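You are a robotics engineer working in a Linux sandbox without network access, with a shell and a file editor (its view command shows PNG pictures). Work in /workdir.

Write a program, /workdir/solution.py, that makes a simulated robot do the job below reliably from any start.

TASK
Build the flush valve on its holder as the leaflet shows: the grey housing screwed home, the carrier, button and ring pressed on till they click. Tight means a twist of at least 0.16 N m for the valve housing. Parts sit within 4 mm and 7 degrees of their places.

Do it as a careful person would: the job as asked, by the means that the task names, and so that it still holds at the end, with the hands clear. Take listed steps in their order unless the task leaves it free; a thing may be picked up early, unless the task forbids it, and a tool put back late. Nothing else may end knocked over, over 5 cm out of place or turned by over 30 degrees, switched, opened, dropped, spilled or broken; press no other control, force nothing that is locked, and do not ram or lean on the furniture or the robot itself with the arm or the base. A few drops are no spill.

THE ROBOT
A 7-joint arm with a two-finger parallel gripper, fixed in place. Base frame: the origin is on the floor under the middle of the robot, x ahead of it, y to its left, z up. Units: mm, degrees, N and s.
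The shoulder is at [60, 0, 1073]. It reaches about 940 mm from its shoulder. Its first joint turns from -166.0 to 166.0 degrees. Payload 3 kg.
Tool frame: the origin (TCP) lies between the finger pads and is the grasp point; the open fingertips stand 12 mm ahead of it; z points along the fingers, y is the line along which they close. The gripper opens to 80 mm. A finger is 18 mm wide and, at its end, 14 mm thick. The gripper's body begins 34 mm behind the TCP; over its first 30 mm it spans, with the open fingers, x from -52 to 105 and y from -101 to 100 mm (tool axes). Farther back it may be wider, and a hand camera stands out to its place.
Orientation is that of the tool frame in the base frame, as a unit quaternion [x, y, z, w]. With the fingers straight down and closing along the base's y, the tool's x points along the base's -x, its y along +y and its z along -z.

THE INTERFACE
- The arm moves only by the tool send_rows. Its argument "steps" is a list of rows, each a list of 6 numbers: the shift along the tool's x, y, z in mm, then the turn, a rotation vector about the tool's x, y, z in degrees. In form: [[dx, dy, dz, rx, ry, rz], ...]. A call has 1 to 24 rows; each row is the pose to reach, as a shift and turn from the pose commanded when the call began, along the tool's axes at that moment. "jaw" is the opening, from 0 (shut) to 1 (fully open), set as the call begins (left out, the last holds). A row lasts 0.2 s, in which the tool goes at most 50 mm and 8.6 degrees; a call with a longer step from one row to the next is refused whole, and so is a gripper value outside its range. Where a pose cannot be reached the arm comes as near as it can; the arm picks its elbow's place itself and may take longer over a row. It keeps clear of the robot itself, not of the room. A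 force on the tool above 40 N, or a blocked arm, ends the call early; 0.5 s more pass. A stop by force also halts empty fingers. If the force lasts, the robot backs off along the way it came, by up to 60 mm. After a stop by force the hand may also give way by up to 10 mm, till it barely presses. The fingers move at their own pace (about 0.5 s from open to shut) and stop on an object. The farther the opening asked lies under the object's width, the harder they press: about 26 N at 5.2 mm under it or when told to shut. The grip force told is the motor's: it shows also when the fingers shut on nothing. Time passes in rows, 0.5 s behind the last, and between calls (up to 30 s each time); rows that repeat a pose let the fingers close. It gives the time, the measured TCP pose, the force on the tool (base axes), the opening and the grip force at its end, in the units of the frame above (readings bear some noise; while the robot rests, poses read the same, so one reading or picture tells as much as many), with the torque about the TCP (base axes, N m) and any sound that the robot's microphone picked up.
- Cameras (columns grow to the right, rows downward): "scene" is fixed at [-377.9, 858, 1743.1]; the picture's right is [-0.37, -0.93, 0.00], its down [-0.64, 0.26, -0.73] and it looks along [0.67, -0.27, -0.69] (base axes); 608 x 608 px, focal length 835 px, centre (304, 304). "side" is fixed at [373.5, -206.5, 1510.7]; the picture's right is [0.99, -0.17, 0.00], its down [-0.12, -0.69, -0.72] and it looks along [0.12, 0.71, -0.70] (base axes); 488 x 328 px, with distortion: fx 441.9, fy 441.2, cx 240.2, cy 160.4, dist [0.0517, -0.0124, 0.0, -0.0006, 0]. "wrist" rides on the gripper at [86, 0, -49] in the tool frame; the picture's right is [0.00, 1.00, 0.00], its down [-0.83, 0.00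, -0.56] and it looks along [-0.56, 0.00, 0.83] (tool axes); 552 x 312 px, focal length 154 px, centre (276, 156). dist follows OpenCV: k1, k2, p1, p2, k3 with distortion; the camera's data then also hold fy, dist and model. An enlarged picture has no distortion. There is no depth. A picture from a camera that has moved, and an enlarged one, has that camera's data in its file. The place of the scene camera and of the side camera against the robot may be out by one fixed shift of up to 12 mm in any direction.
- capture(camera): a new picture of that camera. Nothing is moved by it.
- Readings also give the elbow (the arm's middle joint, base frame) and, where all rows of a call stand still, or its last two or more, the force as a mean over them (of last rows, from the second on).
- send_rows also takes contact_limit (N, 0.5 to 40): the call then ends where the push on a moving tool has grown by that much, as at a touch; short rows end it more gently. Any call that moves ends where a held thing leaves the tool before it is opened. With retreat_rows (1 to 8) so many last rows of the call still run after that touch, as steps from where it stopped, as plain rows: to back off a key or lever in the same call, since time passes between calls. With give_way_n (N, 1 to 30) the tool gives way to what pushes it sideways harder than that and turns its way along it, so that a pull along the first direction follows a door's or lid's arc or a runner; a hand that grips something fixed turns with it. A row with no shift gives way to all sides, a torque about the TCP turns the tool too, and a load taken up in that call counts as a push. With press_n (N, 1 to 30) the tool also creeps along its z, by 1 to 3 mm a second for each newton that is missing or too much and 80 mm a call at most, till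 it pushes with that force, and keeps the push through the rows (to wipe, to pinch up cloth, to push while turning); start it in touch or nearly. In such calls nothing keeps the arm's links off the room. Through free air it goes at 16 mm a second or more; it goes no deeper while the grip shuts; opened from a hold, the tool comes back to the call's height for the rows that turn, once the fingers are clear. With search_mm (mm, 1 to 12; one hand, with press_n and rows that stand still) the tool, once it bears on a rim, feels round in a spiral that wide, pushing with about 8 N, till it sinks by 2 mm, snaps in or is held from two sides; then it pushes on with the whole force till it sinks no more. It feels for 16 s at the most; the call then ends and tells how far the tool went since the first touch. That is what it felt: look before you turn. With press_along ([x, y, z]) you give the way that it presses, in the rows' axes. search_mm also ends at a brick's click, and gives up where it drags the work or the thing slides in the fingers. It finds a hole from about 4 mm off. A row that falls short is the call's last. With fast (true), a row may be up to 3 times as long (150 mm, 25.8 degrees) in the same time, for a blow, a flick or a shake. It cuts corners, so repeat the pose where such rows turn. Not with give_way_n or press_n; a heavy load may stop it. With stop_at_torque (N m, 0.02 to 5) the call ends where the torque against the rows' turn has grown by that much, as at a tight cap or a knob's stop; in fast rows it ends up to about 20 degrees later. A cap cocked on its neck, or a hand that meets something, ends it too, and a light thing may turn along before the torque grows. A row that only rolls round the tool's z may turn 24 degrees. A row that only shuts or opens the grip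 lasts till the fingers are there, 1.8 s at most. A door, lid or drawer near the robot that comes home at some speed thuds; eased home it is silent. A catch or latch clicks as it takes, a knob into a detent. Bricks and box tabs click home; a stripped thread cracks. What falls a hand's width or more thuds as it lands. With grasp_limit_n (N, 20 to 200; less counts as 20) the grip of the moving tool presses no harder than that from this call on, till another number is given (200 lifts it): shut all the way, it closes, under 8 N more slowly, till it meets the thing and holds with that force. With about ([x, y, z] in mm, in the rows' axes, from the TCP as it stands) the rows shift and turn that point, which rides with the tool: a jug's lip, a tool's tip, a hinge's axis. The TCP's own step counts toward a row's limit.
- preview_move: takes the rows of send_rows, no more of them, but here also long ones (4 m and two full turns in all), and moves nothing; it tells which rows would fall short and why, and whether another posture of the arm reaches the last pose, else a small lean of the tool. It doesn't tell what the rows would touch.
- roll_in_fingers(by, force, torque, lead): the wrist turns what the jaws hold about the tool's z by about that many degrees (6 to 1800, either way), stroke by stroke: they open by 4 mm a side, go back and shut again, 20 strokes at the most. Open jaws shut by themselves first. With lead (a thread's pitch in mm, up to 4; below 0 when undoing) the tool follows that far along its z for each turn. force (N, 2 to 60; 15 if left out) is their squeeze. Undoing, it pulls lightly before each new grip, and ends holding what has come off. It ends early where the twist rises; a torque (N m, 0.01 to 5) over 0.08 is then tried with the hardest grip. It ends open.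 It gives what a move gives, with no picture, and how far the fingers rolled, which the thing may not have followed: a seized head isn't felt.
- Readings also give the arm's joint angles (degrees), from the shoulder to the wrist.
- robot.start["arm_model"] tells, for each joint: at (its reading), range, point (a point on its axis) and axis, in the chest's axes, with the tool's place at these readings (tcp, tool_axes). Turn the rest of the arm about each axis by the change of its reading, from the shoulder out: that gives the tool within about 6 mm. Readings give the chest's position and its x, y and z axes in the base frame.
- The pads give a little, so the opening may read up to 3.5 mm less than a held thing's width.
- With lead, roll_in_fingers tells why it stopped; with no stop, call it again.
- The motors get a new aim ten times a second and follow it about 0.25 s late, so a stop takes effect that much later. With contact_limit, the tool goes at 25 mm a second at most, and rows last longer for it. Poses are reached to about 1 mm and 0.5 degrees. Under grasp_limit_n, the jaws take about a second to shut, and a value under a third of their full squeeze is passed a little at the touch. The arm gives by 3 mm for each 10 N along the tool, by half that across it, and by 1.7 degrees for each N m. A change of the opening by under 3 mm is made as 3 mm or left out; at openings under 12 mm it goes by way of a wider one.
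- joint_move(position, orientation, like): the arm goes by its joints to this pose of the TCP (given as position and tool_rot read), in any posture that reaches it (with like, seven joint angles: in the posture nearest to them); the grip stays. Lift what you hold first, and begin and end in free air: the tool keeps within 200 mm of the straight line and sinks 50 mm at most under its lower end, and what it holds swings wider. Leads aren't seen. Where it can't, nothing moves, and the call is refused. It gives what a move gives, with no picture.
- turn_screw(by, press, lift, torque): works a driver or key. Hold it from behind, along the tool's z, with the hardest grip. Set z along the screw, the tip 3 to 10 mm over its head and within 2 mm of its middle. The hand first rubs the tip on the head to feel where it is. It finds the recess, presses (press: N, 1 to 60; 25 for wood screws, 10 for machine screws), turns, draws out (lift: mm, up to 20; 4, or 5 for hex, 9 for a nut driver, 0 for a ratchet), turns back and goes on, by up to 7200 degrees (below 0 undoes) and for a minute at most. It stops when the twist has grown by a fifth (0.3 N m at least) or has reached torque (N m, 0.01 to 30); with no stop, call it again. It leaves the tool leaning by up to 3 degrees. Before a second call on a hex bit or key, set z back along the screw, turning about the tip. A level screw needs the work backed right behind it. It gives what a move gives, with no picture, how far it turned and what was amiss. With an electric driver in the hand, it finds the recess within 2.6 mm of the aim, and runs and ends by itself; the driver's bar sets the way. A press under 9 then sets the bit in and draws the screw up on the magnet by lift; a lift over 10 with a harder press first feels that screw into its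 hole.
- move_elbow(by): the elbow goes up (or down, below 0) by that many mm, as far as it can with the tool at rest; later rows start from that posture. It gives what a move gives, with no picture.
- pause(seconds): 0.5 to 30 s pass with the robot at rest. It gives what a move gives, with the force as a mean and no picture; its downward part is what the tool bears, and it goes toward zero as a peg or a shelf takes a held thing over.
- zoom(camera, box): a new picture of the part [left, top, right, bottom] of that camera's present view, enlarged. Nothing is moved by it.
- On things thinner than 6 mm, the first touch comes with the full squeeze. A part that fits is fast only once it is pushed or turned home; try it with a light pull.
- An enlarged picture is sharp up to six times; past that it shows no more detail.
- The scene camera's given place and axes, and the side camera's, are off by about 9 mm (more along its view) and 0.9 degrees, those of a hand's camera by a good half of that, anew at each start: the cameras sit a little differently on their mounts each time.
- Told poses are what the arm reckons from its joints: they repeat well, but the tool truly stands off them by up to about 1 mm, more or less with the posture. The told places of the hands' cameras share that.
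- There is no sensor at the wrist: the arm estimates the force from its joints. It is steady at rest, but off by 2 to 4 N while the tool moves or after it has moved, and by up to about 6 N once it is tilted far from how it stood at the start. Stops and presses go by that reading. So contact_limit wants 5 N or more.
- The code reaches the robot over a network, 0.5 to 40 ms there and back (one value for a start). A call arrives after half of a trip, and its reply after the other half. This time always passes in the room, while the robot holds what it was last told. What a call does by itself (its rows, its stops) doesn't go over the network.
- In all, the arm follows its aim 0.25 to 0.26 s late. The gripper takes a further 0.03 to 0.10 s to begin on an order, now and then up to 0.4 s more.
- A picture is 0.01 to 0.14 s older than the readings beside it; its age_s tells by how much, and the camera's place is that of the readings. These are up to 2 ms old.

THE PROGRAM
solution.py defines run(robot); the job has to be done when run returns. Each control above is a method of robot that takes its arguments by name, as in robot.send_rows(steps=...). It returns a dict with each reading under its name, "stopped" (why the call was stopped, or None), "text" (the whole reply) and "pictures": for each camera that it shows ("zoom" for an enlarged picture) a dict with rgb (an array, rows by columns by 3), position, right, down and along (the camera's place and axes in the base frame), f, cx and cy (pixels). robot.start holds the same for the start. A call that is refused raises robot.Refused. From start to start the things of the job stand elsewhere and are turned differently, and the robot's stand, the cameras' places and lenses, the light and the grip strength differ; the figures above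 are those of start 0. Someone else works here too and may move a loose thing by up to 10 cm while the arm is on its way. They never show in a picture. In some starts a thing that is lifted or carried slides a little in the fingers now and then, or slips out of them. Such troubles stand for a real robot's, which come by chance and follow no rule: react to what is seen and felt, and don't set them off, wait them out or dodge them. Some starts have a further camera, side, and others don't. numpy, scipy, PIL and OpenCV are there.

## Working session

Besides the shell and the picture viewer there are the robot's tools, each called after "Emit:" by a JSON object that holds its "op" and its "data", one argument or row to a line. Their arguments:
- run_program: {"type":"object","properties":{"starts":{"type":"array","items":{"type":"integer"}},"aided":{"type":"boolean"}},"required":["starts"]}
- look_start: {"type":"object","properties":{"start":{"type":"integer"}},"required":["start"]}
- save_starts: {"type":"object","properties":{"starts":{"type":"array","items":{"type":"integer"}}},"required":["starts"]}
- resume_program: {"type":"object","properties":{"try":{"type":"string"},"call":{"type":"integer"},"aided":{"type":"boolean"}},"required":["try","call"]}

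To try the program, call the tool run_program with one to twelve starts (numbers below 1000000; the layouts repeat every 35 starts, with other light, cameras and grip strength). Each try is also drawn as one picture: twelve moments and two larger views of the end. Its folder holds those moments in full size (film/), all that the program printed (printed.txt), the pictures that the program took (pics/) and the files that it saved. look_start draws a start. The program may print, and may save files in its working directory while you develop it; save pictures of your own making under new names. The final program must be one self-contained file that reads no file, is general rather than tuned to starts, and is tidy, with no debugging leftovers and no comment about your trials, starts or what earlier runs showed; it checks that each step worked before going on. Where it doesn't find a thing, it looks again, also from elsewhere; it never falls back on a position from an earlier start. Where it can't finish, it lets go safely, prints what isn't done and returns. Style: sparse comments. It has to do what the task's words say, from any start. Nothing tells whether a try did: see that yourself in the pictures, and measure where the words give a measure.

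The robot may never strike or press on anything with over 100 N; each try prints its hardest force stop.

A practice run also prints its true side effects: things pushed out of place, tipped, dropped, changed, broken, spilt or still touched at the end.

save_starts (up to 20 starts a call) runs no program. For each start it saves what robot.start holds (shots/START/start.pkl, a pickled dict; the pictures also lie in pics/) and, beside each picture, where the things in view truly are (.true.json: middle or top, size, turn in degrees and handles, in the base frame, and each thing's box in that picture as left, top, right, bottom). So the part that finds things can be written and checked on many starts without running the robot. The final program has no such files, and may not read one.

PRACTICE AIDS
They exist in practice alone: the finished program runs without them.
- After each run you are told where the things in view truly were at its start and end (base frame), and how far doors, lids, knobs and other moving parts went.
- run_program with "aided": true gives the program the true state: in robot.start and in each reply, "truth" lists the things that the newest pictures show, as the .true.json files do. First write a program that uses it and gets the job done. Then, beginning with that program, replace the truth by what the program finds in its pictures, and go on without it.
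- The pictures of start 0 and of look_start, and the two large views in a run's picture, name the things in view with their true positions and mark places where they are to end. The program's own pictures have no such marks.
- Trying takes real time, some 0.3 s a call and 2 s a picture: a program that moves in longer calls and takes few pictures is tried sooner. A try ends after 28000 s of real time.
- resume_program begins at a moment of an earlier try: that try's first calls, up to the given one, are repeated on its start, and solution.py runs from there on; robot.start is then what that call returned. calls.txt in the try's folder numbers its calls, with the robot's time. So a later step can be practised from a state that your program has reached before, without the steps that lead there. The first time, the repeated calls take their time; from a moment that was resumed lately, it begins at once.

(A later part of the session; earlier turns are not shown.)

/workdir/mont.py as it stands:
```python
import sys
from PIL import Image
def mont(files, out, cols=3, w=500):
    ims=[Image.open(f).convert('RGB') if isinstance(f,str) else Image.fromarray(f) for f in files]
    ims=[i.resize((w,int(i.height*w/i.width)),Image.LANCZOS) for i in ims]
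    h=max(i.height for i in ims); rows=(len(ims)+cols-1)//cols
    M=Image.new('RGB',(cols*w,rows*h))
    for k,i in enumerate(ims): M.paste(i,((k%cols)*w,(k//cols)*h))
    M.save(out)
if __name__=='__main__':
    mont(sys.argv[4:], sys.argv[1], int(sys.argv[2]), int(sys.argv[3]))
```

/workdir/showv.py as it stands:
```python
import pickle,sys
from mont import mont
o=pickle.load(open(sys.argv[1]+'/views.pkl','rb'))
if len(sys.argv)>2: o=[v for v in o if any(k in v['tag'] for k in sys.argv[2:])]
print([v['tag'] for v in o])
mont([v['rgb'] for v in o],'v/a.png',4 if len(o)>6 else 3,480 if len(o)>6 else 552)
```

Emit:
{"op": "run_program", "data": {
  "starts": [36,38,43,45],
  "aided": true
}}

```text
start 36: the program ran to its end; ended at 1017 s after 858 calls; force stops 1, the hardest at 40 N; side effects: none; picture: runs/023_start36/film.png
truly, at the start (base frame, mm): valve seal middle [286.0, 553.0, 744.0], turned 153.0 degrees; overflow pipe middle [448.0, 415.0, 815.0], turned -112.0 degrees; large float middle [442.0, 669.0, 760.0], turned 175.0 degrees; small float middle [695.0, 437.0, 753.0], turned 128.0 degrees; valve housing middle [548.0, 602.0, 769.0], turned 34.0 degrees; button carrier middle [393.0, 531.0, 757.0], turned 16.0 degrees; half flush button middle [481.0, 311.0, 749.0], turned 88.0 degrees; full flush ring middle [686.0, 336.0, 746.0], turned 126.0 degrees
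truly, at the end (base frame, mm): valve seal middle [510.0, 509.0, 786.0], turned 140.0 degrees; overflow pipe middle [509.0, 510.0, 865.0], turned -57.0 degrees; large float middle [509.0, 509.0, 814.0], turned 166.0 degrees; small float middle [509.0, 510.0, 883.0], turned 140.0 degrees; valve housing middle [509.0, 509.0, 820.0], turned -148.0 degrees; button carrier middle [509.0, 510.0, 941.0], turned 19.0 degrees; half flush button middle [509.0, 510.0, 956.0], turned 142.0 degrees; full flush ring middle [509.0, 510.0, 954.0], turned 156.0 degrees
induced drop blue
large float: the large float slipped out of the fingers
ring: the ring slipped out of the fingers
induced drop ring
ring: the ring slipped out of the fingers
The flush valve is built.

start 38: the program ran to its end; ended at 1148 s after 785 calls; force stops 0; side effects: none; picture: runs/023_start38/film.png
truly, at the start (base frame, mm): valve seal middle [684.0, 438.0, 744.0], turned -110.0 degrees; overflow pipe middle [479.0, 593.0, 815.0], turned -39.0 degrees; large float middle [419.0, 662.0, 760.0], turned -134.0 degrees; small float middle [607.0, 275.0, 753.0], turned -88.0 degrees; valve housing middle [444.0, 476.0, 769.0], turned -179.0 degrees; button carrier middle [491.0, 699.0, 757.0], turned -48.0 degrees; half flush button middle [667.0, 584.0, 749.0], turned -150.0 degrees; full flush ring middle [706.0, 336.0, 746.0], turned -155.0 degrees
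truly, at the end (base frame, mm): valve seal middle [684.0, 438.0, 744.0], turned -110.0 degrees; overflow pipe middle [479.0, 593.0, 815.0], turned -39.0 degrees; large float middle [419.0, 662.0, 760.0], turned -134.0 degrees; small float middle [607.0, 275.0, 753.0], turned -88.0 degrees; valve housing middle [421.0, 573.0, 770.0], turned -171.0 degrees; button carrier middle [759.0, 595.0, 757.0], turned -16.0 degrees; half flush button middle [667.0, 584.0, 749.0], turned -150.0 degrees; full flush ring middle [706.0, 336.0, 746.0], turned -155.0 degrees
induced drop carrier
carrier: the carrier slipped out of the fingers
build
    self.persist(self.bring_out, name)
    ~~~~~~~~~~~~^^^^^^^^^^^^^^^^^^^^^^
  File "solution.py", line 1353, in persist
    self.seek(name)
    ~~~~~~~~~^^^^^^
  File "solution.py", line 1385, in seek
    if name in lookout.missing() and self.inspect(name) is None:
                                     ~~~~~~~~~~~~^^^^^^
  File "solution.py", line 1764, in g
    r=f(self,*a,**k); log(name,*show(self,r,*a,**k)); return r
  File "solution.py", line 1609, in inspect
    over = room.built[step.onto].top if step.home > 100 else self.level(0)
           ~~~~~~~~~~^^^^^^^^^^^
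KeyError: 'pipe'

start 43: the program ran to its end; ended at 1089 s after 914 calls; force stops 0; side effects: none; picture: runs/023_start43/film.png
truly, at the start (base frame, mm): valve seal middle [351.0, 548.0, 744.0], turned -141.0 degrees; overflow pipe middle [672.0, 234.0, 815.0], turned 105.0 degrees; large float middle [520.0, 453.0, 760.0], turned -94.0 degrees; small float middle [641.0, 53.0, 753.0], turned -152.0 degrees; valve housing middle [823.0, 62.0, 769.0], turned 159.0 degrees; button carrier middle [433.0, 143.0, 757.0], turned -68.0 degrees; half flush button middle [730.0, 294.0, 749.0], turned -109.0 degrees; full flush ring middle [528.0, 82.0, 746.0], turned -100.0 degrees
truly, at the end (base frame, mm): valve seal middle [510.0, 226.0, 786.0], turned 157.0 degrees; overflow pipe middle [509.0, 226.0, 865.0], turned 114.0 degrees; large float middle [508.0, 226.0, 814.0], turned -99.0 degrees; small float middle [510.0, 226.0, 883.0], turned -127.0 degrees; valve housing middle [509.0, 226.0, 820.0], turned -152.0 degrees; button carrier middle [509.0, 226.0, 941.0], turned -159.0 degrees; half flush button middle [509.0, 226.0, 956.0], turned -149.0 degrees; full flush ring middle [509.0, 226.0, 954.0], turned -126.0 degrees
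induced drop housing
housing: the housing slipped out of the fingers
induced drop carrier
carrier: the carrier slipped out of the fingers
The flush valve is built.

start 45: the program ran to its end; ended at 1239 s after 999 calls; force stops 1, the hardest at 40 N; side effects: none; picture: runs/023_start45/film.png
truly, at the start (base frame, mm): valve seal middle [27.0, 613.0, 744.0], turned -10.0 degrees; overflow pipe middle [187.0, 474.0, 815.0], turned 171.0 degrees; large float middle [340.0, 726.0, 760.0], turned 166.0 degrees; small float middle [284.0, 326.0, 753.0], turned 45.0 degrees; valve housing middle [462.0, 328.0, 769.0], turned 17.0 degrees; button carrier middle [252.0, 693.0, 757.0], turned 4.0 degrees; half flush button middle [634.0, 350.0, 749.0], turned 118.0 degrees; full flush ring middle [495.0, 568.0, 746.0], turned 163.0 degrees
truly, at the end (base frame, mm): valve seal middle [297.0, 510.0, 786.0], turned -43.0 degrees; overflow pipe middle [297.0, 509.0, 865.0], turned 172.0 degrees; large float middle [296.0, 509.0, 814.0], turned 179.0 degrees; small float middle [297.0, 509.0, 883.0], turned -56.0 degrees; valve housing middle [297.0, 509.0, 820.0], turned 99.0 degrees; button carrier middle [297.0, 509.0, 941.0], turned -10.0 degrees; half flush button middle [297.0, 509.0, 956.0], turned -83.0 degrees; full flush ring middle [297.0, 509.0, 954.0], turned 125.0 degrees
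large float: the large float is not where it was
induced drop blue
large float: the large float slipped out of the fingers
induced drop button
button: the button slipped out of the fingers
induced drop ring
ring: the ring slipped out of the fingers
The flush valve is built.
```

```bash
cd /workdir; grep -v -E "housing_height|lower|sight|check_load| aim " runs/023_start38/log.txt | cut -c1-260 | head -80
```

```text
[0s 0r #0] drops planned {'housing': 150.29609602029558, 'ring': 262.6418774976279, 'carrier': 409.1227525315213}
[45s 48r #51] search_table [] {'housing': ([444.0, 476.0, 769.0], [-0.0, 1.0, 0.0])}
[92s 72r #79] explore mount [-2.68  3.44 -1.39 -0.74 -0.26 -0.07] base [579.7  509.26 757.96] {'blue': [420.0, 663.0], 'green': [607.0, 275.0], 'seal': [684.0, 439.0], 'housing': [444.0, 476.0], 'pipe': [479.0, 593.0], 'carrier': [491.0, 699.0], 'ring': [705.0
[126s 96r #104] grasp carrier direct False w 8.9 ff 39.8 tilt 12 [  53.9   64.8    7.7   57.3   -9.5   46.3 -176. ]
[131s 100r #106] INDUCED DROP carrier [666.5 512.2 914.8]
[132s 101r #107]    ! send_rows [690.2, 476.3, 914.0] [37.6, 47.8, -0.1, 73.0, -3.3, 47.5, -168.9]  {'heard': 'thud'}
[133s 102r #108] PRINT carrier: the carrier slipped out of the fingers
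[170s 127r #141] locate carrier [467.8  305.9  758.16] False (3, 0.14, array([473.01, 314.86, 785.51]), array([0.58, 0.78, 0.22]))
[197s 146r #160] locate carrier [607.8  169.9  758.16] False (3, 0.29, array([621.25, 159.14, 725.87]), array([-0.66, -0.35,  0.67]))
[228s 167r #179] locate carrier [339.8  453.9  758.16] False (3, 0.23, array([327.83, 451.56, 742.3 ]), array([-0.28, -0.73,  0.63]))
[228s 173r #179] locate carrier [1027.8    37.9   758.16] False (3, 0.23, array([327.83, 451.56, 742.3 ]), array([-0.28, -0.73,  0.63]))
[270s 202r #210] locate housing [416.43 574.69 768.96] True (3, 0.86, array([420.13, 573.04, 769.86]), array([-0.13,  0.99,  0.01]))
[296s 221r #227] locate carrier [367.28 393.81 756.76] False (3, 0.18, array([382.37, 388.01, 751.15]), array([-0.86, -0.49,  0.16]))
[324s 240r #246] locate carrier [514.42 247.48 756.76] False (3, 0.29, array([508.3 , 253.77, 757.8 ]), array([0.67, 0.65, 0.36]))
[348s 259r #263] locate carrier [495.8  261.9  758.16] False (3, 0.25, array([494.21, 267.01, 757.23]), array([0.66, 0.69, 0.3 ]))
[373s 278r #280] locate carrier [423.8  341.9  758.16] False (3, 0.19, array([413.95, 337.61, 751.21]), array([0.34, 0.31, 0.89]))
[426s 312r #315] locate carrier [ 28.03 875.74 756.76] False (3, 0.31, array([ 12.78, 861.83, 633.22]), array([-0.46,  0.83,  0.33]))
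[426s 322r #315] locate carrier [ 98.36 947.12 756.76] False (3, 0.31, array([ 12.78, 861.83, 633.22]), array([-0.46,  0.83,  0.33]))
[466s 344r #336] locate carrier [347.8  425.9  758.16] False (3, 0.32, array([347.43, 431.53, 717.51]), array([0.66, 0.72, 0.23]))
[494s 362r #355] locate carrier [643.8  129.9  758.16] False (3, 0.19, array([645.91, 137.15, 734.32]), array([0.74, 0.66, 0.14]))
[534s 388r #386] locate carrier [467.8  277.9  758.16] False (3, 0.28, array([466.37, 286.74, 765.76]), array([0.66, 0.61, 0.43]))
[561s 406r #404] locate carrier [631.8  425.9  758.16] False (3, 0.11, array([626.06, 438.66, 745.76]), array([-0.74,  0.62,  0.27]))
[588s 424r #422] locate carrier [575.8  173.9  758.16] False (3, 0.25, array([574.72, 158.52, 764.94]), array([-0.68, -0.42,  0.6 ]))
[617s 447r #440] locate carrier [923.8  -70.1  758.16] False (3, 0.46, array([930.24, -90.26, 673.89]), array([-0.07, -0.26,  0.96]))
[664s 477r #474] locate carrier [523.8  225.9  758.16] False (3, 0.17, array([522.8 , 219.01, 787.48]), array([0.39, 0.65, 0.65]))
[686s 495r #485] locate carrier [723.8  585.9  758.16] False (2, 0.48, array([748.25, 592.26, 745.97]), array([0.71, 0.17, 0.69]))
[729s 524r #510] locate carrier [ 15.8  861.9  758.16] False (3, 0.24, array([ -2.45, 895.17, 624.05]), array([0.39, 0.9 , 0.18]))
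[765s 550r #531] locate carrier [499.8  565.9  758.16] False (3, 0.11, array([504.36, 549.58, 733.17]), array([ 0.69, -0.69, -0.23]))
[807s 578r #561] locate carrier [383.8  377.9  758.16] False (3, 0.19, array([390.11, 383.34, 751.2 ]), array([0.79, 0.6 , 0.15]))
[836s 598r #580] locate carrier [623.8  441.9  758.16] False (3, 0.1, array([631.65, 449.6 , 740.2 ]), array([-0.65,  0.71,  0.27]))
[863s 616r #597] locate carrier [483.8  269.9  758.16] False (3, 0.15, array([480.89, 267.7 , 755.67]), array([ 0.61, -0.63,  0.48]))
[898s 638r #618] locate carrier [255.8  513.9  758.16] False (3, 0.32, array([244.52, 521.52, 709.67]), array([ 0.65, -0.28,  0.71]))
[937s 664r #647] locate carrier [459.8  317.9  758.16] False (3, 0.18, array([440.96, 315.02, 760.18]), array([ 0.7 , -0.55, -0.46]))
[965s 683r #666] locate carrier [595.8  181.9  758.16] False (3, 0.27, array([608.94, 171.13, 721.57]), array([ 0.64,  0.65, -0.4 ]))
[999s 705r #687] locate carrier [319.8  465.9  758.16] False (3, 0.21, array([311.18, 461.65, 742.25]), array([-0.28, -0.71,  0.64]))
[1027s 725r #706] locate carrier [187.8  605.9  758.16] False (3, 0.21, array([173.92, 614.35, 742.29]), array([-0.56, -0.8 ,  0.21]))
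[1060s 747r #727] locate carrier [759.02 595.21 756.76] False (3, 0.21, array([173.92, 614.35, 742.29]), array([-0.56, -0.8 ,  0.21]))
[1088s 767r #747] locate carrier [281.59 497.33 756.76] False (3, 0.29, array([267.52, 505.88, 711.01]), array([ 0.62, -0.07,  0.78]))
[1122s 788r #767] locate carrier [547.8  225.9  758.16] False (3, 0.18, array([560.31, 210.51, 744.73]), array([ 0.76,  0.58, -0.29]))
[1148s 806r #785] locate carrier [415.8  361.9  758.16] False (3, 0.14, array([419.13, 352.9 , 718.78]), array([0.35, 0.24, 0.91]))
[1148s 806r #785] search_table ['carrier'] {'housing': ([420.0, 573.0, 770.0], [-0.1, 1.0, 0.0])}
[1148s 806r #785] Traceback (most recent call last):
  File "solution.py", line 1802, in run
    try: _run(Spy(robot))
         ~~~~^^^^^^^^^^^^
  File "solution.py", line 1718, in run
    job.build()
    ~~~~~~~~~^^
  File "solution.py", line 1338, in build
    self.persist(self.bring_out, name)
    ~~~~~~~~~~~~^^^^^^^^^^^^^^^^^^^^^^
  File "solution.py", line 1353, in persist
    self.seek(name)
    ~~~~~~~~~^^^^^^
  File "solution.py", line 1385, in seek
    if name in lookout.missing() and self.inspect(name) is None:
                                     ~~~~~~~~~~~~^^^^^^
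  File "solution.py", line 1764, in g
    r=f(self,*a,**k); log(name,*show(self,r,*a,**k)); return r
  File "solution.py", line 1609, in inspect
    over = room.built[step.onto].top if step.home > 100 else self.level(0)
           ~~~~~~~~~~^^^^^^^^^^^
KeyError: 'pipe'
```

```bash
cd /workdir && for s in 36 43 45; do echo == $s; grep -E "PRINT|INDUCED|locate|search_table|set_down|  ! |grasp|shut force|inspect|press" runs/023_start$s/log.txt | cut -c1-230; done
```

```text
== 36
[44s 52r #51] search_table [] {'housing': ([550.0, 604.0, 769.0], [0.6, -0.8, 0.0])}
[109s 93r #98] grasp housing direct True w 57.9 ff 30.4 tilt 0 [ 45.8  60.2   6.4  62.9  -6.5  57.3 -71.3]
[137s 124r #122] search_table [] {'housing': ([261.0, 695.0, 769.0], [0.5, -0.9, 0.0])}
[137s 124r #122] set_down [268.4 680.5 822.3]
[159s 141r #143] grasp seal direct True w 43.2 ff 30.1 tilt 0 [ 60.3  33.9   7.2 116.   -8.3  30.6 -39.5]
[224s 200r #202] inspect seal -0.3660270157929517 0.98 [ 0.32 -0.35 24.  ]
[255s 237r #226] press ('seal', np.float64(-0.3660270157929517), 29) -0.25 0
[275s 251r #247] grasp pipe direct True w 25.8 ff 29.8 tilt 0 [ 39.1  16.3   8.  122.6  -3.6  41.6 -72.6]
[310s 283r #279] inspect pipe -1.4248093336459533 0.99 [-1.97  0.13 32.  ]
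[331s 296r #300] grasp blue direct True w 45.9 ff 30.4 tilt 0 [  61.8   59.4   -2.6   62.8    3.    58.  -136. ]
[335s 299r #302] INDUCED DROP blue [464.7 636.9 985.5]
[336s 299r #303]    ! send_rows [481.7, 603.6, 997.5] [56.7, 38.8, -2.5, 72.5, 2.6, 69.2, -147.6]  {'heard': 'thud'}
[338s 300r #304] PRINT large float: the large float slipped out of the fingers
[367s 322r #330] locate blue [431.94 698.09 759.95] True (3, 0.97, array([430.46, 697.3 , 759.74]), array([-0.,  0.,  1.]))
[367s 322r #330] search_table [] {'housing': ([261.0, 695.0, 769.0], [0.5, -0.9, 0.0])}
[388s 333r #348] grasp blue direct True w 45.0 ff 29.8 tilt 0 [  60.1   65.8    4.    50.9   -4.5   63.6 -133.3]
[419s 367r #373] inspect blue -0.47707035138625997 0.96 [ 0.68  0.13 36.  ]
[441s 380r #393] grasp housing direct True w 57.9 ff 30.5 tilt 0 [ 76.5  47.2  -5.   87.8   4.9  45.3 -49.7]
[654s 536r #537]    ! send_rows [508.8, 509.4, 847.7] [2.5, 59.4, 35.9, 97.1, 74.7, 63.9, 32.6] stopped in row 8: the torque grew by the amount asked; the commanded pose is now the measured one {}
[665s 543r #548]    ! send_rows [508.5, 509.5, 848.2] [10.2, 69.9, 30.8, 72.6, 52.7, 87.2, 48.2] stopped in row 3: the torque grew by the amount asked; the commanded pose is now the measured one {}
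[691s 560r #573] grasp green direct True w 40.2 ff 30.0 tilt 0 [35.6 61.1 -1.7 61.9  1.7 57.2 59.5]
[720s 598r #598] inspect green -0.47217497940471276 0.98 [  0.22  -0.41 112.  ]
[733s 607r #610]    ! send_rows [394.0, 531.3, 776.4] [53.7, 39.7, 4.1, 108.2, -4.3, 32.4, 77.7] stopped in row 1: the force on the tool passed its limit at 40 N (the readings are from after the stop); the commanded pose is now {}
[737s 610r #614] grasp carrier direct True w 9.0 ff 30.0 tilt 0 [ 53.4  34.7   4.5 109.5  -3.8  35.9  77.4]
[767s 657r #644]    ! send_rows [509.2, 509.4, 960.1] [45.3, 29.1, 3.7, 94.3, -1.6, 56.7, 64.6]  {'heard': 'snap'}
[773s 665r #649] inspect carrier -0.2287909019264589 0.89 [ -0.31  -0.23 166.  ]
[790s 677r #664] grasp button direct True w 22.2 ff 29.8 tilt 0 [ 38.1  25.3  -1.5 131.7   2.1  23.3  88.3]
[821s 733r #695]    ! send_rows [509.9, 510.8, 962.7] [44.0, 29.4, 5.5, 93.5, -3.2, 57.5, 50.2]  {'heard': 'snap'}
[827s 739r #700] inspect button 0.36926467694877374 0.95 [  0.21   0.1  189.  ]
[844s 750r #715] grasp ring direct True w 48.9 ff 29.7 tilt 0 [30.5 49.5 -2.9 85.5  3.5 45.4 58.3]
[846s 752r #716]    ! send_rows [689.0, 337.8, 904.0] [30.8, 39.6, -3.3, 85.4, 2.9, 55.3, 58.7] stopped in row 6: the held thing left the tool; the commanded pose is now the measured one {'heard': 'thud'}
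[846s 752r #716] PRINT ring: the ring slipped out of the fingers
[875s 778r #743] locate ring [691.9  339.81 746.45] True (3, 0.9, array([690.73, 339.79, 746.44]), array([-0., -0.,  1.]))
[875s 778r #743] search_table [] {}
[899s 791r #760] grasp ring direct True w 48.9 ff 30.3 tilt 0 [  24.    50.7    5.4   83.6   -6.3   45.9 -131.4]
[903s 794r #762] INDUCED DROP ring [624.9 419.3 976.7]
[904s 795r #763]    ! send_rows [593.5, 447.5, 987.7] [28.5, 31.2, 14.3, 87.6, -8.7, 62.3, -145.9]  {'heard': 'thud'}
[906s 795r #764] PRINT ring: the ring slipped out of the fingers
[941s 824r #795] locate ring [642.74 419.26 746.45] True (3, 0.94, array([642.44, 419.11, 746.8 ]), array([-0., -0.,  1.]))
[941s 824r #795] search_table [] {}
[968s 838r #813] grasp ring direct True w 48.6 ff 29.7 tilt 0 [  17.7   53.5   22.9   82.8  -24.5   48.6 -137.2]
[1007s 891r #849]    ! send_rows [509.7, 510.3, 963.1] [45.6, 28.8, 3.5, 94.4, -1.9, 56.4, -160.5]  {'heard': 'snap'}
[1012s 898r #854] inspect ring 1.177807905559007 0.97 [ -0.07   0.72 189.  ]
[1012s 898r #854] PRINT The flush valve is built.
== 43
[40s 51r #48] search_table [] {'housing': ([821.0, 65.0, 768.0], [0.3, 0.9, 0.0])}
[106s 95r #94] grasp seal direct True w 42.7 ff 28.4 tilt 0 [ 62.6  36.5  -0.6 110.8   0.7  32.7  59.3]
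[174s 162r #157] inspect seal 0.008142759570546332 0.98 [ 0.23  0.03 24.  ]
[203s 193r #179] press ('seal', np.float64(0.008142759570546332), 29) -0.51 0
[222s 206r #200] grasp pipe direct True w 25.9 ff 29.3 tilt 0 [ 26.2  28.8  -5.6 102.6   3.1  48.8  72.9]
[253s 236r #227] inspect pipe -0.23217716810677302 1.0 [ 0.38 -0.01 32.  ]
[272s 249r #247] grasp blue direct True w 45.1 ff 29.0 tilt 0 [ 39.9  36.5   5.1 105.3  -5.   38.3  78.3]
[301s 281r #269] inspect blue -0.007182888142892807 0.93 [-0.    1.32 36.  ]
[325s 295r #290] grasp housing direct True w 57.9 ff 28.6 tilt 7 [ 39.9  75.5 -57.1  65.5  60.   60.9  95.8]
[327s 297r #291] INDUCED DROP housing [845.3  92.1 891.6]
[328s 298r #292]    ! send_rows [849.0, 92.8, 933.2] [37.6, 68.2, -61.4, 58.5, 55.5, 72.7, 98.6]  {'heard': 'thud'}
[330s 298r #293] PRINT housing: the housing slipped out of the fingers
[369s 326r #329] locate housing [829.13  51.95 768.01] True (3, 0.85, array([832.98,  50.1 , 768.04]), array([ 0.35,  0.94, -0.  ]))
[369s 326r #329] search_table [] {'housing': ([833.0, 50.0, 768.0], [0.4, 0.9, -0.0])}
[397s 341r #350] grasp housing direct True w 57.9 ff 28.7 tilt 7 [ 35.9  75.3 -54.6  61.8  57.4  61.1  96.2]
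[606s 498r #496]    ! send_rows [508.7, 227.2, 846.6] [-3.5, 43.9, 7.0, 112.3, 65.4, 95.7, 23.8] stopped in row 7: the torque grew by the amount asked; the commanded pose is now the measured one {}
[616s 505r #507]    ! send_rows [506.9, 228.5, 847.0] [-0.9, 51.7, 7.9, 96.7, 50.1, 107.0, 28.1] stopped in row 3: the torque grew by the amount asked; the commanded pose is now the measured one {}
[643s 521r #533] grasp green direct True w 40.8 ff 29.2 tilt 0 [  8.9  30.5  -3.5 119.4   3.7  30.4  72.4]
[671s 544r #555] inspect green -0.21337730751122308 1.0 [  1.42  -1.17 112.  ]
[697s 562r #573] shut force [ 0.  -0.4 11. ] [-1.15 -1.55 11.02]
[700s 565r #576] grasp carrier direct True w 9.0 ff 28.5 tilt 0 [-61.4  39.6  70.3 149.2 -70.8  39.4  17.9]
[703s 570r #577] INDUCED DROP carrier [386.2 176.4 973.8]
[704s 570r #578]    ! send_rows [372.3, 166.8, 1012.5] [-91.6, 55.7, 119.9, 152.7, -41.9, 70.8, 9.0]  {'heard': 'thud'}
[705s 571r #579] PRINT carrier: the carrier slipped out of the fingers
[746s 601r #614] locate carrier [327.09 311.75 755.81] True (3, 0.95, array([326.79, 314.47, 756.11]), array([ 0.,  0., -1.]))
[746s 601r #614] search_table [] {'carrier': ([327.0, 314.0, 756.0], [0.0, 0.0, -1.0])}
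[771s 615r #632] grasp carrier direct False w 32.2 ff 28.9 tilt 24 [  53.4   16.9   -3.6  136.5    1.5   50.7 -181.1]
[824s 670r #683] locate carrier [289.15 525.25 755.81] True (3, 0.91, array([288.01, 526.94, 755.33]), array([-0.31, -0.26, -0.92]))
[824s 670r #683] search_table [] {'carrier': ([288.0, 527.0, 755.0], [-0.3, -0.3, -0.9])}
[824s 670r #683] set_down [287.  514.8 846.5]
[853s 694r #703] grasp carrier direct False w 33.0 ff 28.5 tilt 27 [ 50.9  29.4  12.2 121.2  43.3  30.2 -67.4]
[903s 735r #748] locate carrier [287.87 505.5  755.81] True (3, 0.95, array([287.92, 505.22, 756.29]), array([0., 0., 1.]))
[903s 735r #748] search_table [] {}
[903s 735r #748] set_down [283.6 496.4 846.6]
[925s 746r #762] grasp carrier direct True w 8.6 ff 28.7 tilt 0 [  67.5   25.8   -1.7  126.     2.    28.1 -136.2]
[960s 795r #795]    ! send_rows [510.1, 226.7, 959.8] [28.8, 1.1, -1.9, 135.5, -0.8, 42.3, -152.7]  {'heard': 'snap'}
[965s 801r #800] inspect carrier 0.9895560661115042 0.98 [  1.41   0.01 166.  ]
[986s 813r #820] grasp button direct True w 22.2 ff 29.0 tilt 0 [ 22.2  53.1   1.9  79.   -2.   47.9 -59.7]
[1012s 847r #846]    ! send_rows [509.4, 226.4, 962.1] [28.2, 1.1, -1.4, 134.9, -0.1, 43.9, -18.0]  {'heard': 'snap'}
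[1017s 853r #851] inspect button 0.4931447249845178 0.98 [  0.93   0.47 189.  ]
[1041s 867r #870] grasp ring direct True w 49.0 ff 28.9 tilt 0 [-37.5  29.3  41.3 137.9 -45.9  27.  -27.6]
[1080s 918r #905]    ! send_rows [509.3, 226.7, 961.0] [28.7, 1.4, -1.9, 134.5, 0.0, 44.4, -17.8]  {'heard': 'snap'}
[1085s 925r #910] inspect ring 1.1189583608899056 0.97 [  0.14  -0.18 189.  ]
[1085s 925r #910] PRINT The flush valve is built.
== 45
[41s 51r #48] search_table [] {'housing': ([462.0, 327.0, 769.0], [0.3, -1.0, 0.0])}
[115s 96r #97] grasp seal direct True w 42.6 ff 28.2 tilt 0 [ 97.8  35.8  -4.8 112.    5.6  32.7  71.1]
[186s 172r #161] inspect seal 0.8688548601755883 0.99 [-0.11  0.58 24.  ]
[218s 207r #184] press ('seal', np.float64(0.8688548601755883), 29) -0.35 0
[238s 221r #205] grasp pipe direct True w 25.8 ff 27.9 tilt 0 [ 68.6   4.8   6.4 139.1  -1.5  36.   76.1]
[270s 250r #233] inspect pipe -0.12189781388269694 1.0 [ 0.29 -0.07 32.  ]
[276s 255r #238] PRINT large float: the large float is not where it was
[309s 279r #268] locate blue [395.21 681.91 760.55] True (3, 0.97, array([394.34, 682.85, 760.79]), array([-0.,  0.,  1.]))
[309s 279r #268] search_table [] {'housing': ([462.0, 327.0, 770.0], [0.3, -1.0, 0.0])}
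[332s 292r #287] grasp blue direct True w 46.0 ff 27.7 tilt 0 [  62.6   56.7    2.    67.6   -2.1   55.9 -119. ]
[335s 295r #289] INDUCED DROP blue [370.5 646.4 946.7]
[336s 295r #290]    ! send_rows [353.1, 616.1, 974.5] [59.5, 28.8, 6.0, 92.5, -3.2, 59.1, -137.4]  {'heard': 'thud'}
[337s 296r #291] PRINT large float: the large float slipped out of the fingers
[371s 318r #319] locate blue [382.49 696.02 760.55] True (3, 0.89, array([381.83, 697.92, 764.18]), array([-0.29, -0.96, -0.  ]))
[371s 318r #319] search_table [] {'housing': ([462.0, 327.0, 770.0], [0.3, -1.0, 0.0]), 'blue': ([382.0, 698.0, 764.0], [-0.3, -1.0, -0.0])}
[402s 336r #343] grasp blue direct False w 46.7 ff 27.4 tilt 12 [ 91.9  62.1 -36.7  76.6  46.6  43.5 -25.7]
[466s 383r #399] locate blue [629.94 212.55 760.55] True (3, 0.92, array([629.94, 213.48, 760.75]), array([-0.,  0.,  1.]))
[466s 383r #399] search_table [] {'housing': ([462.0, 327.0, 770.0], [0.3, -1.0, 0.0])}
[466s 383r #399] set_down [620.6 208.9 851.3]
[486s 394r #415] grasp blue direct True w 46.2 ff 27.7 tilt 0 [  23.9   31.6   -3.5  113.8    3.3   35.  -137.4]
[523s 423r #443] inspect blue 0.3068898073255468 0.98 [-0.92 -0.45 36.  ]
[546s 437r #463] grasp housing direct True w 57.7 ff 28.0 tilt 7 [ 49.3  23.7 -12.3 130.   12.4  34.1 -80.3]
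[752s 594r #602]    ! send_rows [296.1, 509.5, 848.1] [87.0, 46.4, 0.1, 106.3, -76.7, 96.4, -26.5] stopped in row 9: the torque grew by the amount asked; the commanded pose is now the measured one {}
[764s 601r #613]    ! send_rows [297.0, 509.1, 848.9] [87.9, 39.0, -1.9, 121.6, -96.5, 86.5, -19.1] stopped in row 4: the torque grew by the amount asked; the commanded pose is now the measured one {}
[796s 619r #636] grasp green direct True w 40.5 ff 28.1 tilt 0 [-25.1  37.2  67.8 149.9 -70.7  36.3   3.1]
[840s 667r #667] inspect green -0.45351050066676635 0.98 [  0.69   0.09 112.  ]
[859s 681r #685] grasp carrier direct True w 9.2 ff 28.1 tilt 0 [69.3 48.9  6.5 83.3 -6.7 48.2 63.7]
[888s 736r #711]    ! send_rows [296.8, 508.4, 960.6] [59.6, 10.0, 5.4, 123.2, -0.6, 46.7, 65.3] stopped in row 3: the force on the tool passed its limit at 40 N (the readings are from after the stop); the commanded pose is now {'
[893s 741r #716] inspect carrier 0.404909043837165 0.97 [ -0.19  -0.22 166.  ]
[912s 753r #734] grasp button direct True w 21.9 ff 28.1 tilt 0 [36.2 43.5 -5.4 97.1  5.9 39.7 56.6]
[915s 756r #735] INDUCED DROP button [494.8 461.6 905.6]
[916s 757r #736]    ! send_rows [462.5, 478.4, 925.5] [49.2, 23.0, 0.5, 109.6, 1.5, 47.6, 61.7]  {'heard': 'thud'}
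[918s 757r #737] PRINT button: the button slipped out of the fingers
[948s 786r #766] locate button [443.5 506.4 748.6] True (3, 0.83, array([441.88, 507.34, 749.  ]), array([-0., -0., -1.]))
[948s 786r #766] search_table [] {'button': ([442.0, 507.0, 749.0], [-0.0, -0.0, -1.0])}
[976s 801r #782] grasp button direct False w 21.9 ff 28.2 tilt 18 [  47.7   42.7    3.    94.5   12.3   57.  -146. ]
[1037s 848r #833] locate button [673.44 160.43 749.25] True (3, 0.99, array([673.6 , 161.87, 749.28]), array([-0., -0.,  1.]))
[1037s 848r #833] search_table [] {}
[1037s 848r #833] set_down [665.6 166.6 823.4]
[1061s 861r #848] grasp button direct True w 22.1 ff 27.7 tilt 0 [   7.    38.3    7.9  107.4   -8.1   34.5 -129.9]
[1094s 904r #878]    ! send_rows [296.5, 509.4, 963.3] [57.2, 9.8, 8.0, 123.2, -1.4, 46.5, -159.0]  {'heard': 'snap'}
[1100s 910r #883] inspect button 0.807774616635129 1.0 [ -0.22   0.24 189.  ]
[1120s 922r #902] grasp ring direct True w 48.5 ff 28.0 tilt 0 [  70.2   52.9  -22.2   83.6   23.9   48.2 -147.1]
[1122s 924r #903] INDUCED DROP ring [495.7 570.9 838.4]
[1124s 925r #905] PRINT ring: the ring slipped out of the fingers
[1161s 953r #936] locate ring [497.63 571.94 747.05] True (3, 0.96, array([497.26, 572.74, 747.39]), array([ 0., -0.,  1.]))
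[1161s 953r #936] search_table [] {}
[1189s 967r #954] grasp ring direct True w 49.0 ff 28.0 tilt 0 [ 61.7  51.5 -11.5  82.8  12.2  46.6 -36.5]
[1229s 1022r #990]    ! send_rows [296.8, 509.5, 964.2] [59.7, 9.8, 5.5, 123.0, -1.8, 46.9, 21.8]  {'heard': 'snap'}
[1234s 1029r #995] inspect ring 1.2896089416340146 0.95 [ -0.11  -0.03 189.  ]
[1234s 1029r #995] PRINT The flush valve is built.
```

```bash
cd /workdir && grep -n -E "carrier" runs/023_start36/log.txt | cut -c1-330; sed -n 604,616p runs/023_start36/calls.txt | cut -c1-300; grep -E "lower" runs/023_start45/log.txt | cut -c1-330
```

```text
3:[83s 73r #77] explore mount [ 4.52 -2.71  2.39 -0.34 -0.5   0.7 ] base [509.3  509.15 757.95] {'blue': [444.0, 672.0], 'green': [696.0, 438.0], 'seal': [287.0, 554.0], 'housing': [550.0, 604.0], 'pipe': [449.0, 416.0], 'carrier': [395.0, 532.0], 'ring': [688.0, 336.0], 'button': [482.0, 311.0]}
76:[726s 602r #603] sight carrier [393.94 531.16 756.75] moved [-0.65 -1.3   0.  ] 0.91
77:[731s 605r #607] sight carrier [393.95 531.37 756.75] moved [0.   0.21 0.  ] 0.83
79:[737s 610r #614] check_load carrier [ 1.14 -0.22 35.68] [ -2.2    0.21 -57.26] 0.83 w 9.0
80:[737s 610r #614] grasp carrier direct True w 9.0 ff 30.0 tilt 0 [ 53.4  34.7   4.5 109.5  -3.8  35.9  77.4]
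81:[742s 615r #618] check_load carrier [-0.11 -0.14 35.69] [  0.35  -0.07 -57.3 ] 0.9 w 9.0
85:[773s 665r #649] inspect carrier -0.2287909019264589 0.89 [ -0.31  -0.23 166.  ]
91:[800s 688r #674] aim carrier [ -0.37  -0.16 199.6 ] 0.92
117:[979s 847r #823] aim carrier [ -0.34   0.23 199.6 ] 0.97
604 726.9 s send_rows
605 729.8 s send_rows
606 730.8 s pause
607 730.8 s zoom
608 731.5 s send_rows
609 732.2 s send_rows
610 733.4 s send_rows
611 734.4 s pause
612 735.9 s send_rows
613 736.9 s pause
614 736.9 s zoom
615 739.6 s send_rows
616 741.3 s send_rows
[181s 169r #157] lower 830.8:-0 829.0:-0 828.0:-0 826.3:-0 824.7:-0 824.1:2 824.1:5 823.6:8 823.3:11 823.3:13 823.2:15 823.1:19 820.0:16 819.1:15 817.3:16 815.4:15 814.4:16 812.3:15 811.3:15 810.0:16 808.4:16 806.9:15 805.1:15 803.3:15 801.8:15 800.3:14 798.9:14 797.9:14 796.3:15 794.4:15 793.1:16 791.1:16 790.2:16 788.8:16 787.
[216s 205r #183] lower 794.9:0 793.3:0 792.1:-1 790.6:-1 790.6:4 790.5:6 790.5:10 790.5:12 790.3:17 790.3:19 790.2:23 790.2:25 790.2:27 790.3:9 drift [0.7 0.4] F [ 2.   -2.53  9.4 ]
[265s 247r #229] lower 796.3:-1 794.9:-0 793.3:-1 791.7:-1 791.7:2 791.6:6 791.6:8 791.5:13 791.4:15 791.4:19 791.5:6 drift [-0.7  0.8] F [-0.41 -1.03  5.95]
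[438s 363r #371] lower 762.2:1 760.9:0 760.3:0 758.9:0 759.0:0 757.6:-1 756.7:-0 755.3:0 754.3:0 753.7:1 753.6:3 753.4:5 753.4:7 753.4:3 drift [0.6 0.9] F [ 0.43 -1.98  3.15]
[518s 420r #439] lower 874.1:-1 872.6:-2 871.1:-1 869.5:-1 868.4:-1 drift [-0.1  0.4] F [ 0.41 -1.95 -0.83]
[592s 480r #489] lower 776.4:-0 774.9:-1 774.9:2 774.9:8 774.9:11 774.9:16 774.9:8 drift [-0.6  0. ] F [-3.   -1.43  7.81]
[836s 663r #663] lower 888.0:-0 885.7:-0 884.6:-0 883.1:-1 881.7:-1 drift [ 0.5 -0.1] F [ 0.1  -1.56 -0.68]
[889s 738r #712] lower 943.2:-2 941.0:-1 940.0:-1 938.6:-1 937.7:-1 935.9:0 935.1:2 934.6:3 934.0:5 931.2:3 930.9:5 930.5:7 929.8:9 929.0:10 929.1:12 928.8:14 924.9:15 929.6:-2 drift [ 0.5 -0.2] F [-0.25 -0.85 -1.7 ]
[1002s 821r #803] lower 798.6:-1 797.6:-0 795.9:-0 795.2:-0 794.2:-0 793.3:-0 792.3:-0 791.3:-1 drift [-0.5  0. ] F [ 1.07 -0.06 -0.63]
[1096s 907r #879] lower 960.3:-2 958.9:-2 957.5:-1 955.7:-0 954.6:-1 952.7:-2 951.3:-1 949.6:-1 949.5:2 949.4:6 949.2:7 948.9:9 948.8:12 948.1:13 948.1:5 drift [0.4 0.2] F [ 1.67 -2.04  5.44]
[1230s 1024r #991] lower 967.4:-1 966.3:-1 964.6:-1 963.2:-1 961.3:-1 960.1:-0 958.2:-1 957.3:-1 955.8:-1 954.3:-1 952.4:-1 951.2:-1 949.6:1 949.5:4 949.5:6 949.4:7 949.3:11 949.2:13 949.1:17 949.2:19 948.4:19 948.4:8 drift [0.3 1.1] F [ 0.43 -1.97  8.33]
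```

```bash
cd /workdir && python3 showv.py runs/023_start38 pano
```

```text
['pano', 'pano', 'pano', 'pano', 'pano', 'pano', 'pano', 'pano', 'pano', 'pano', 'pano']
```

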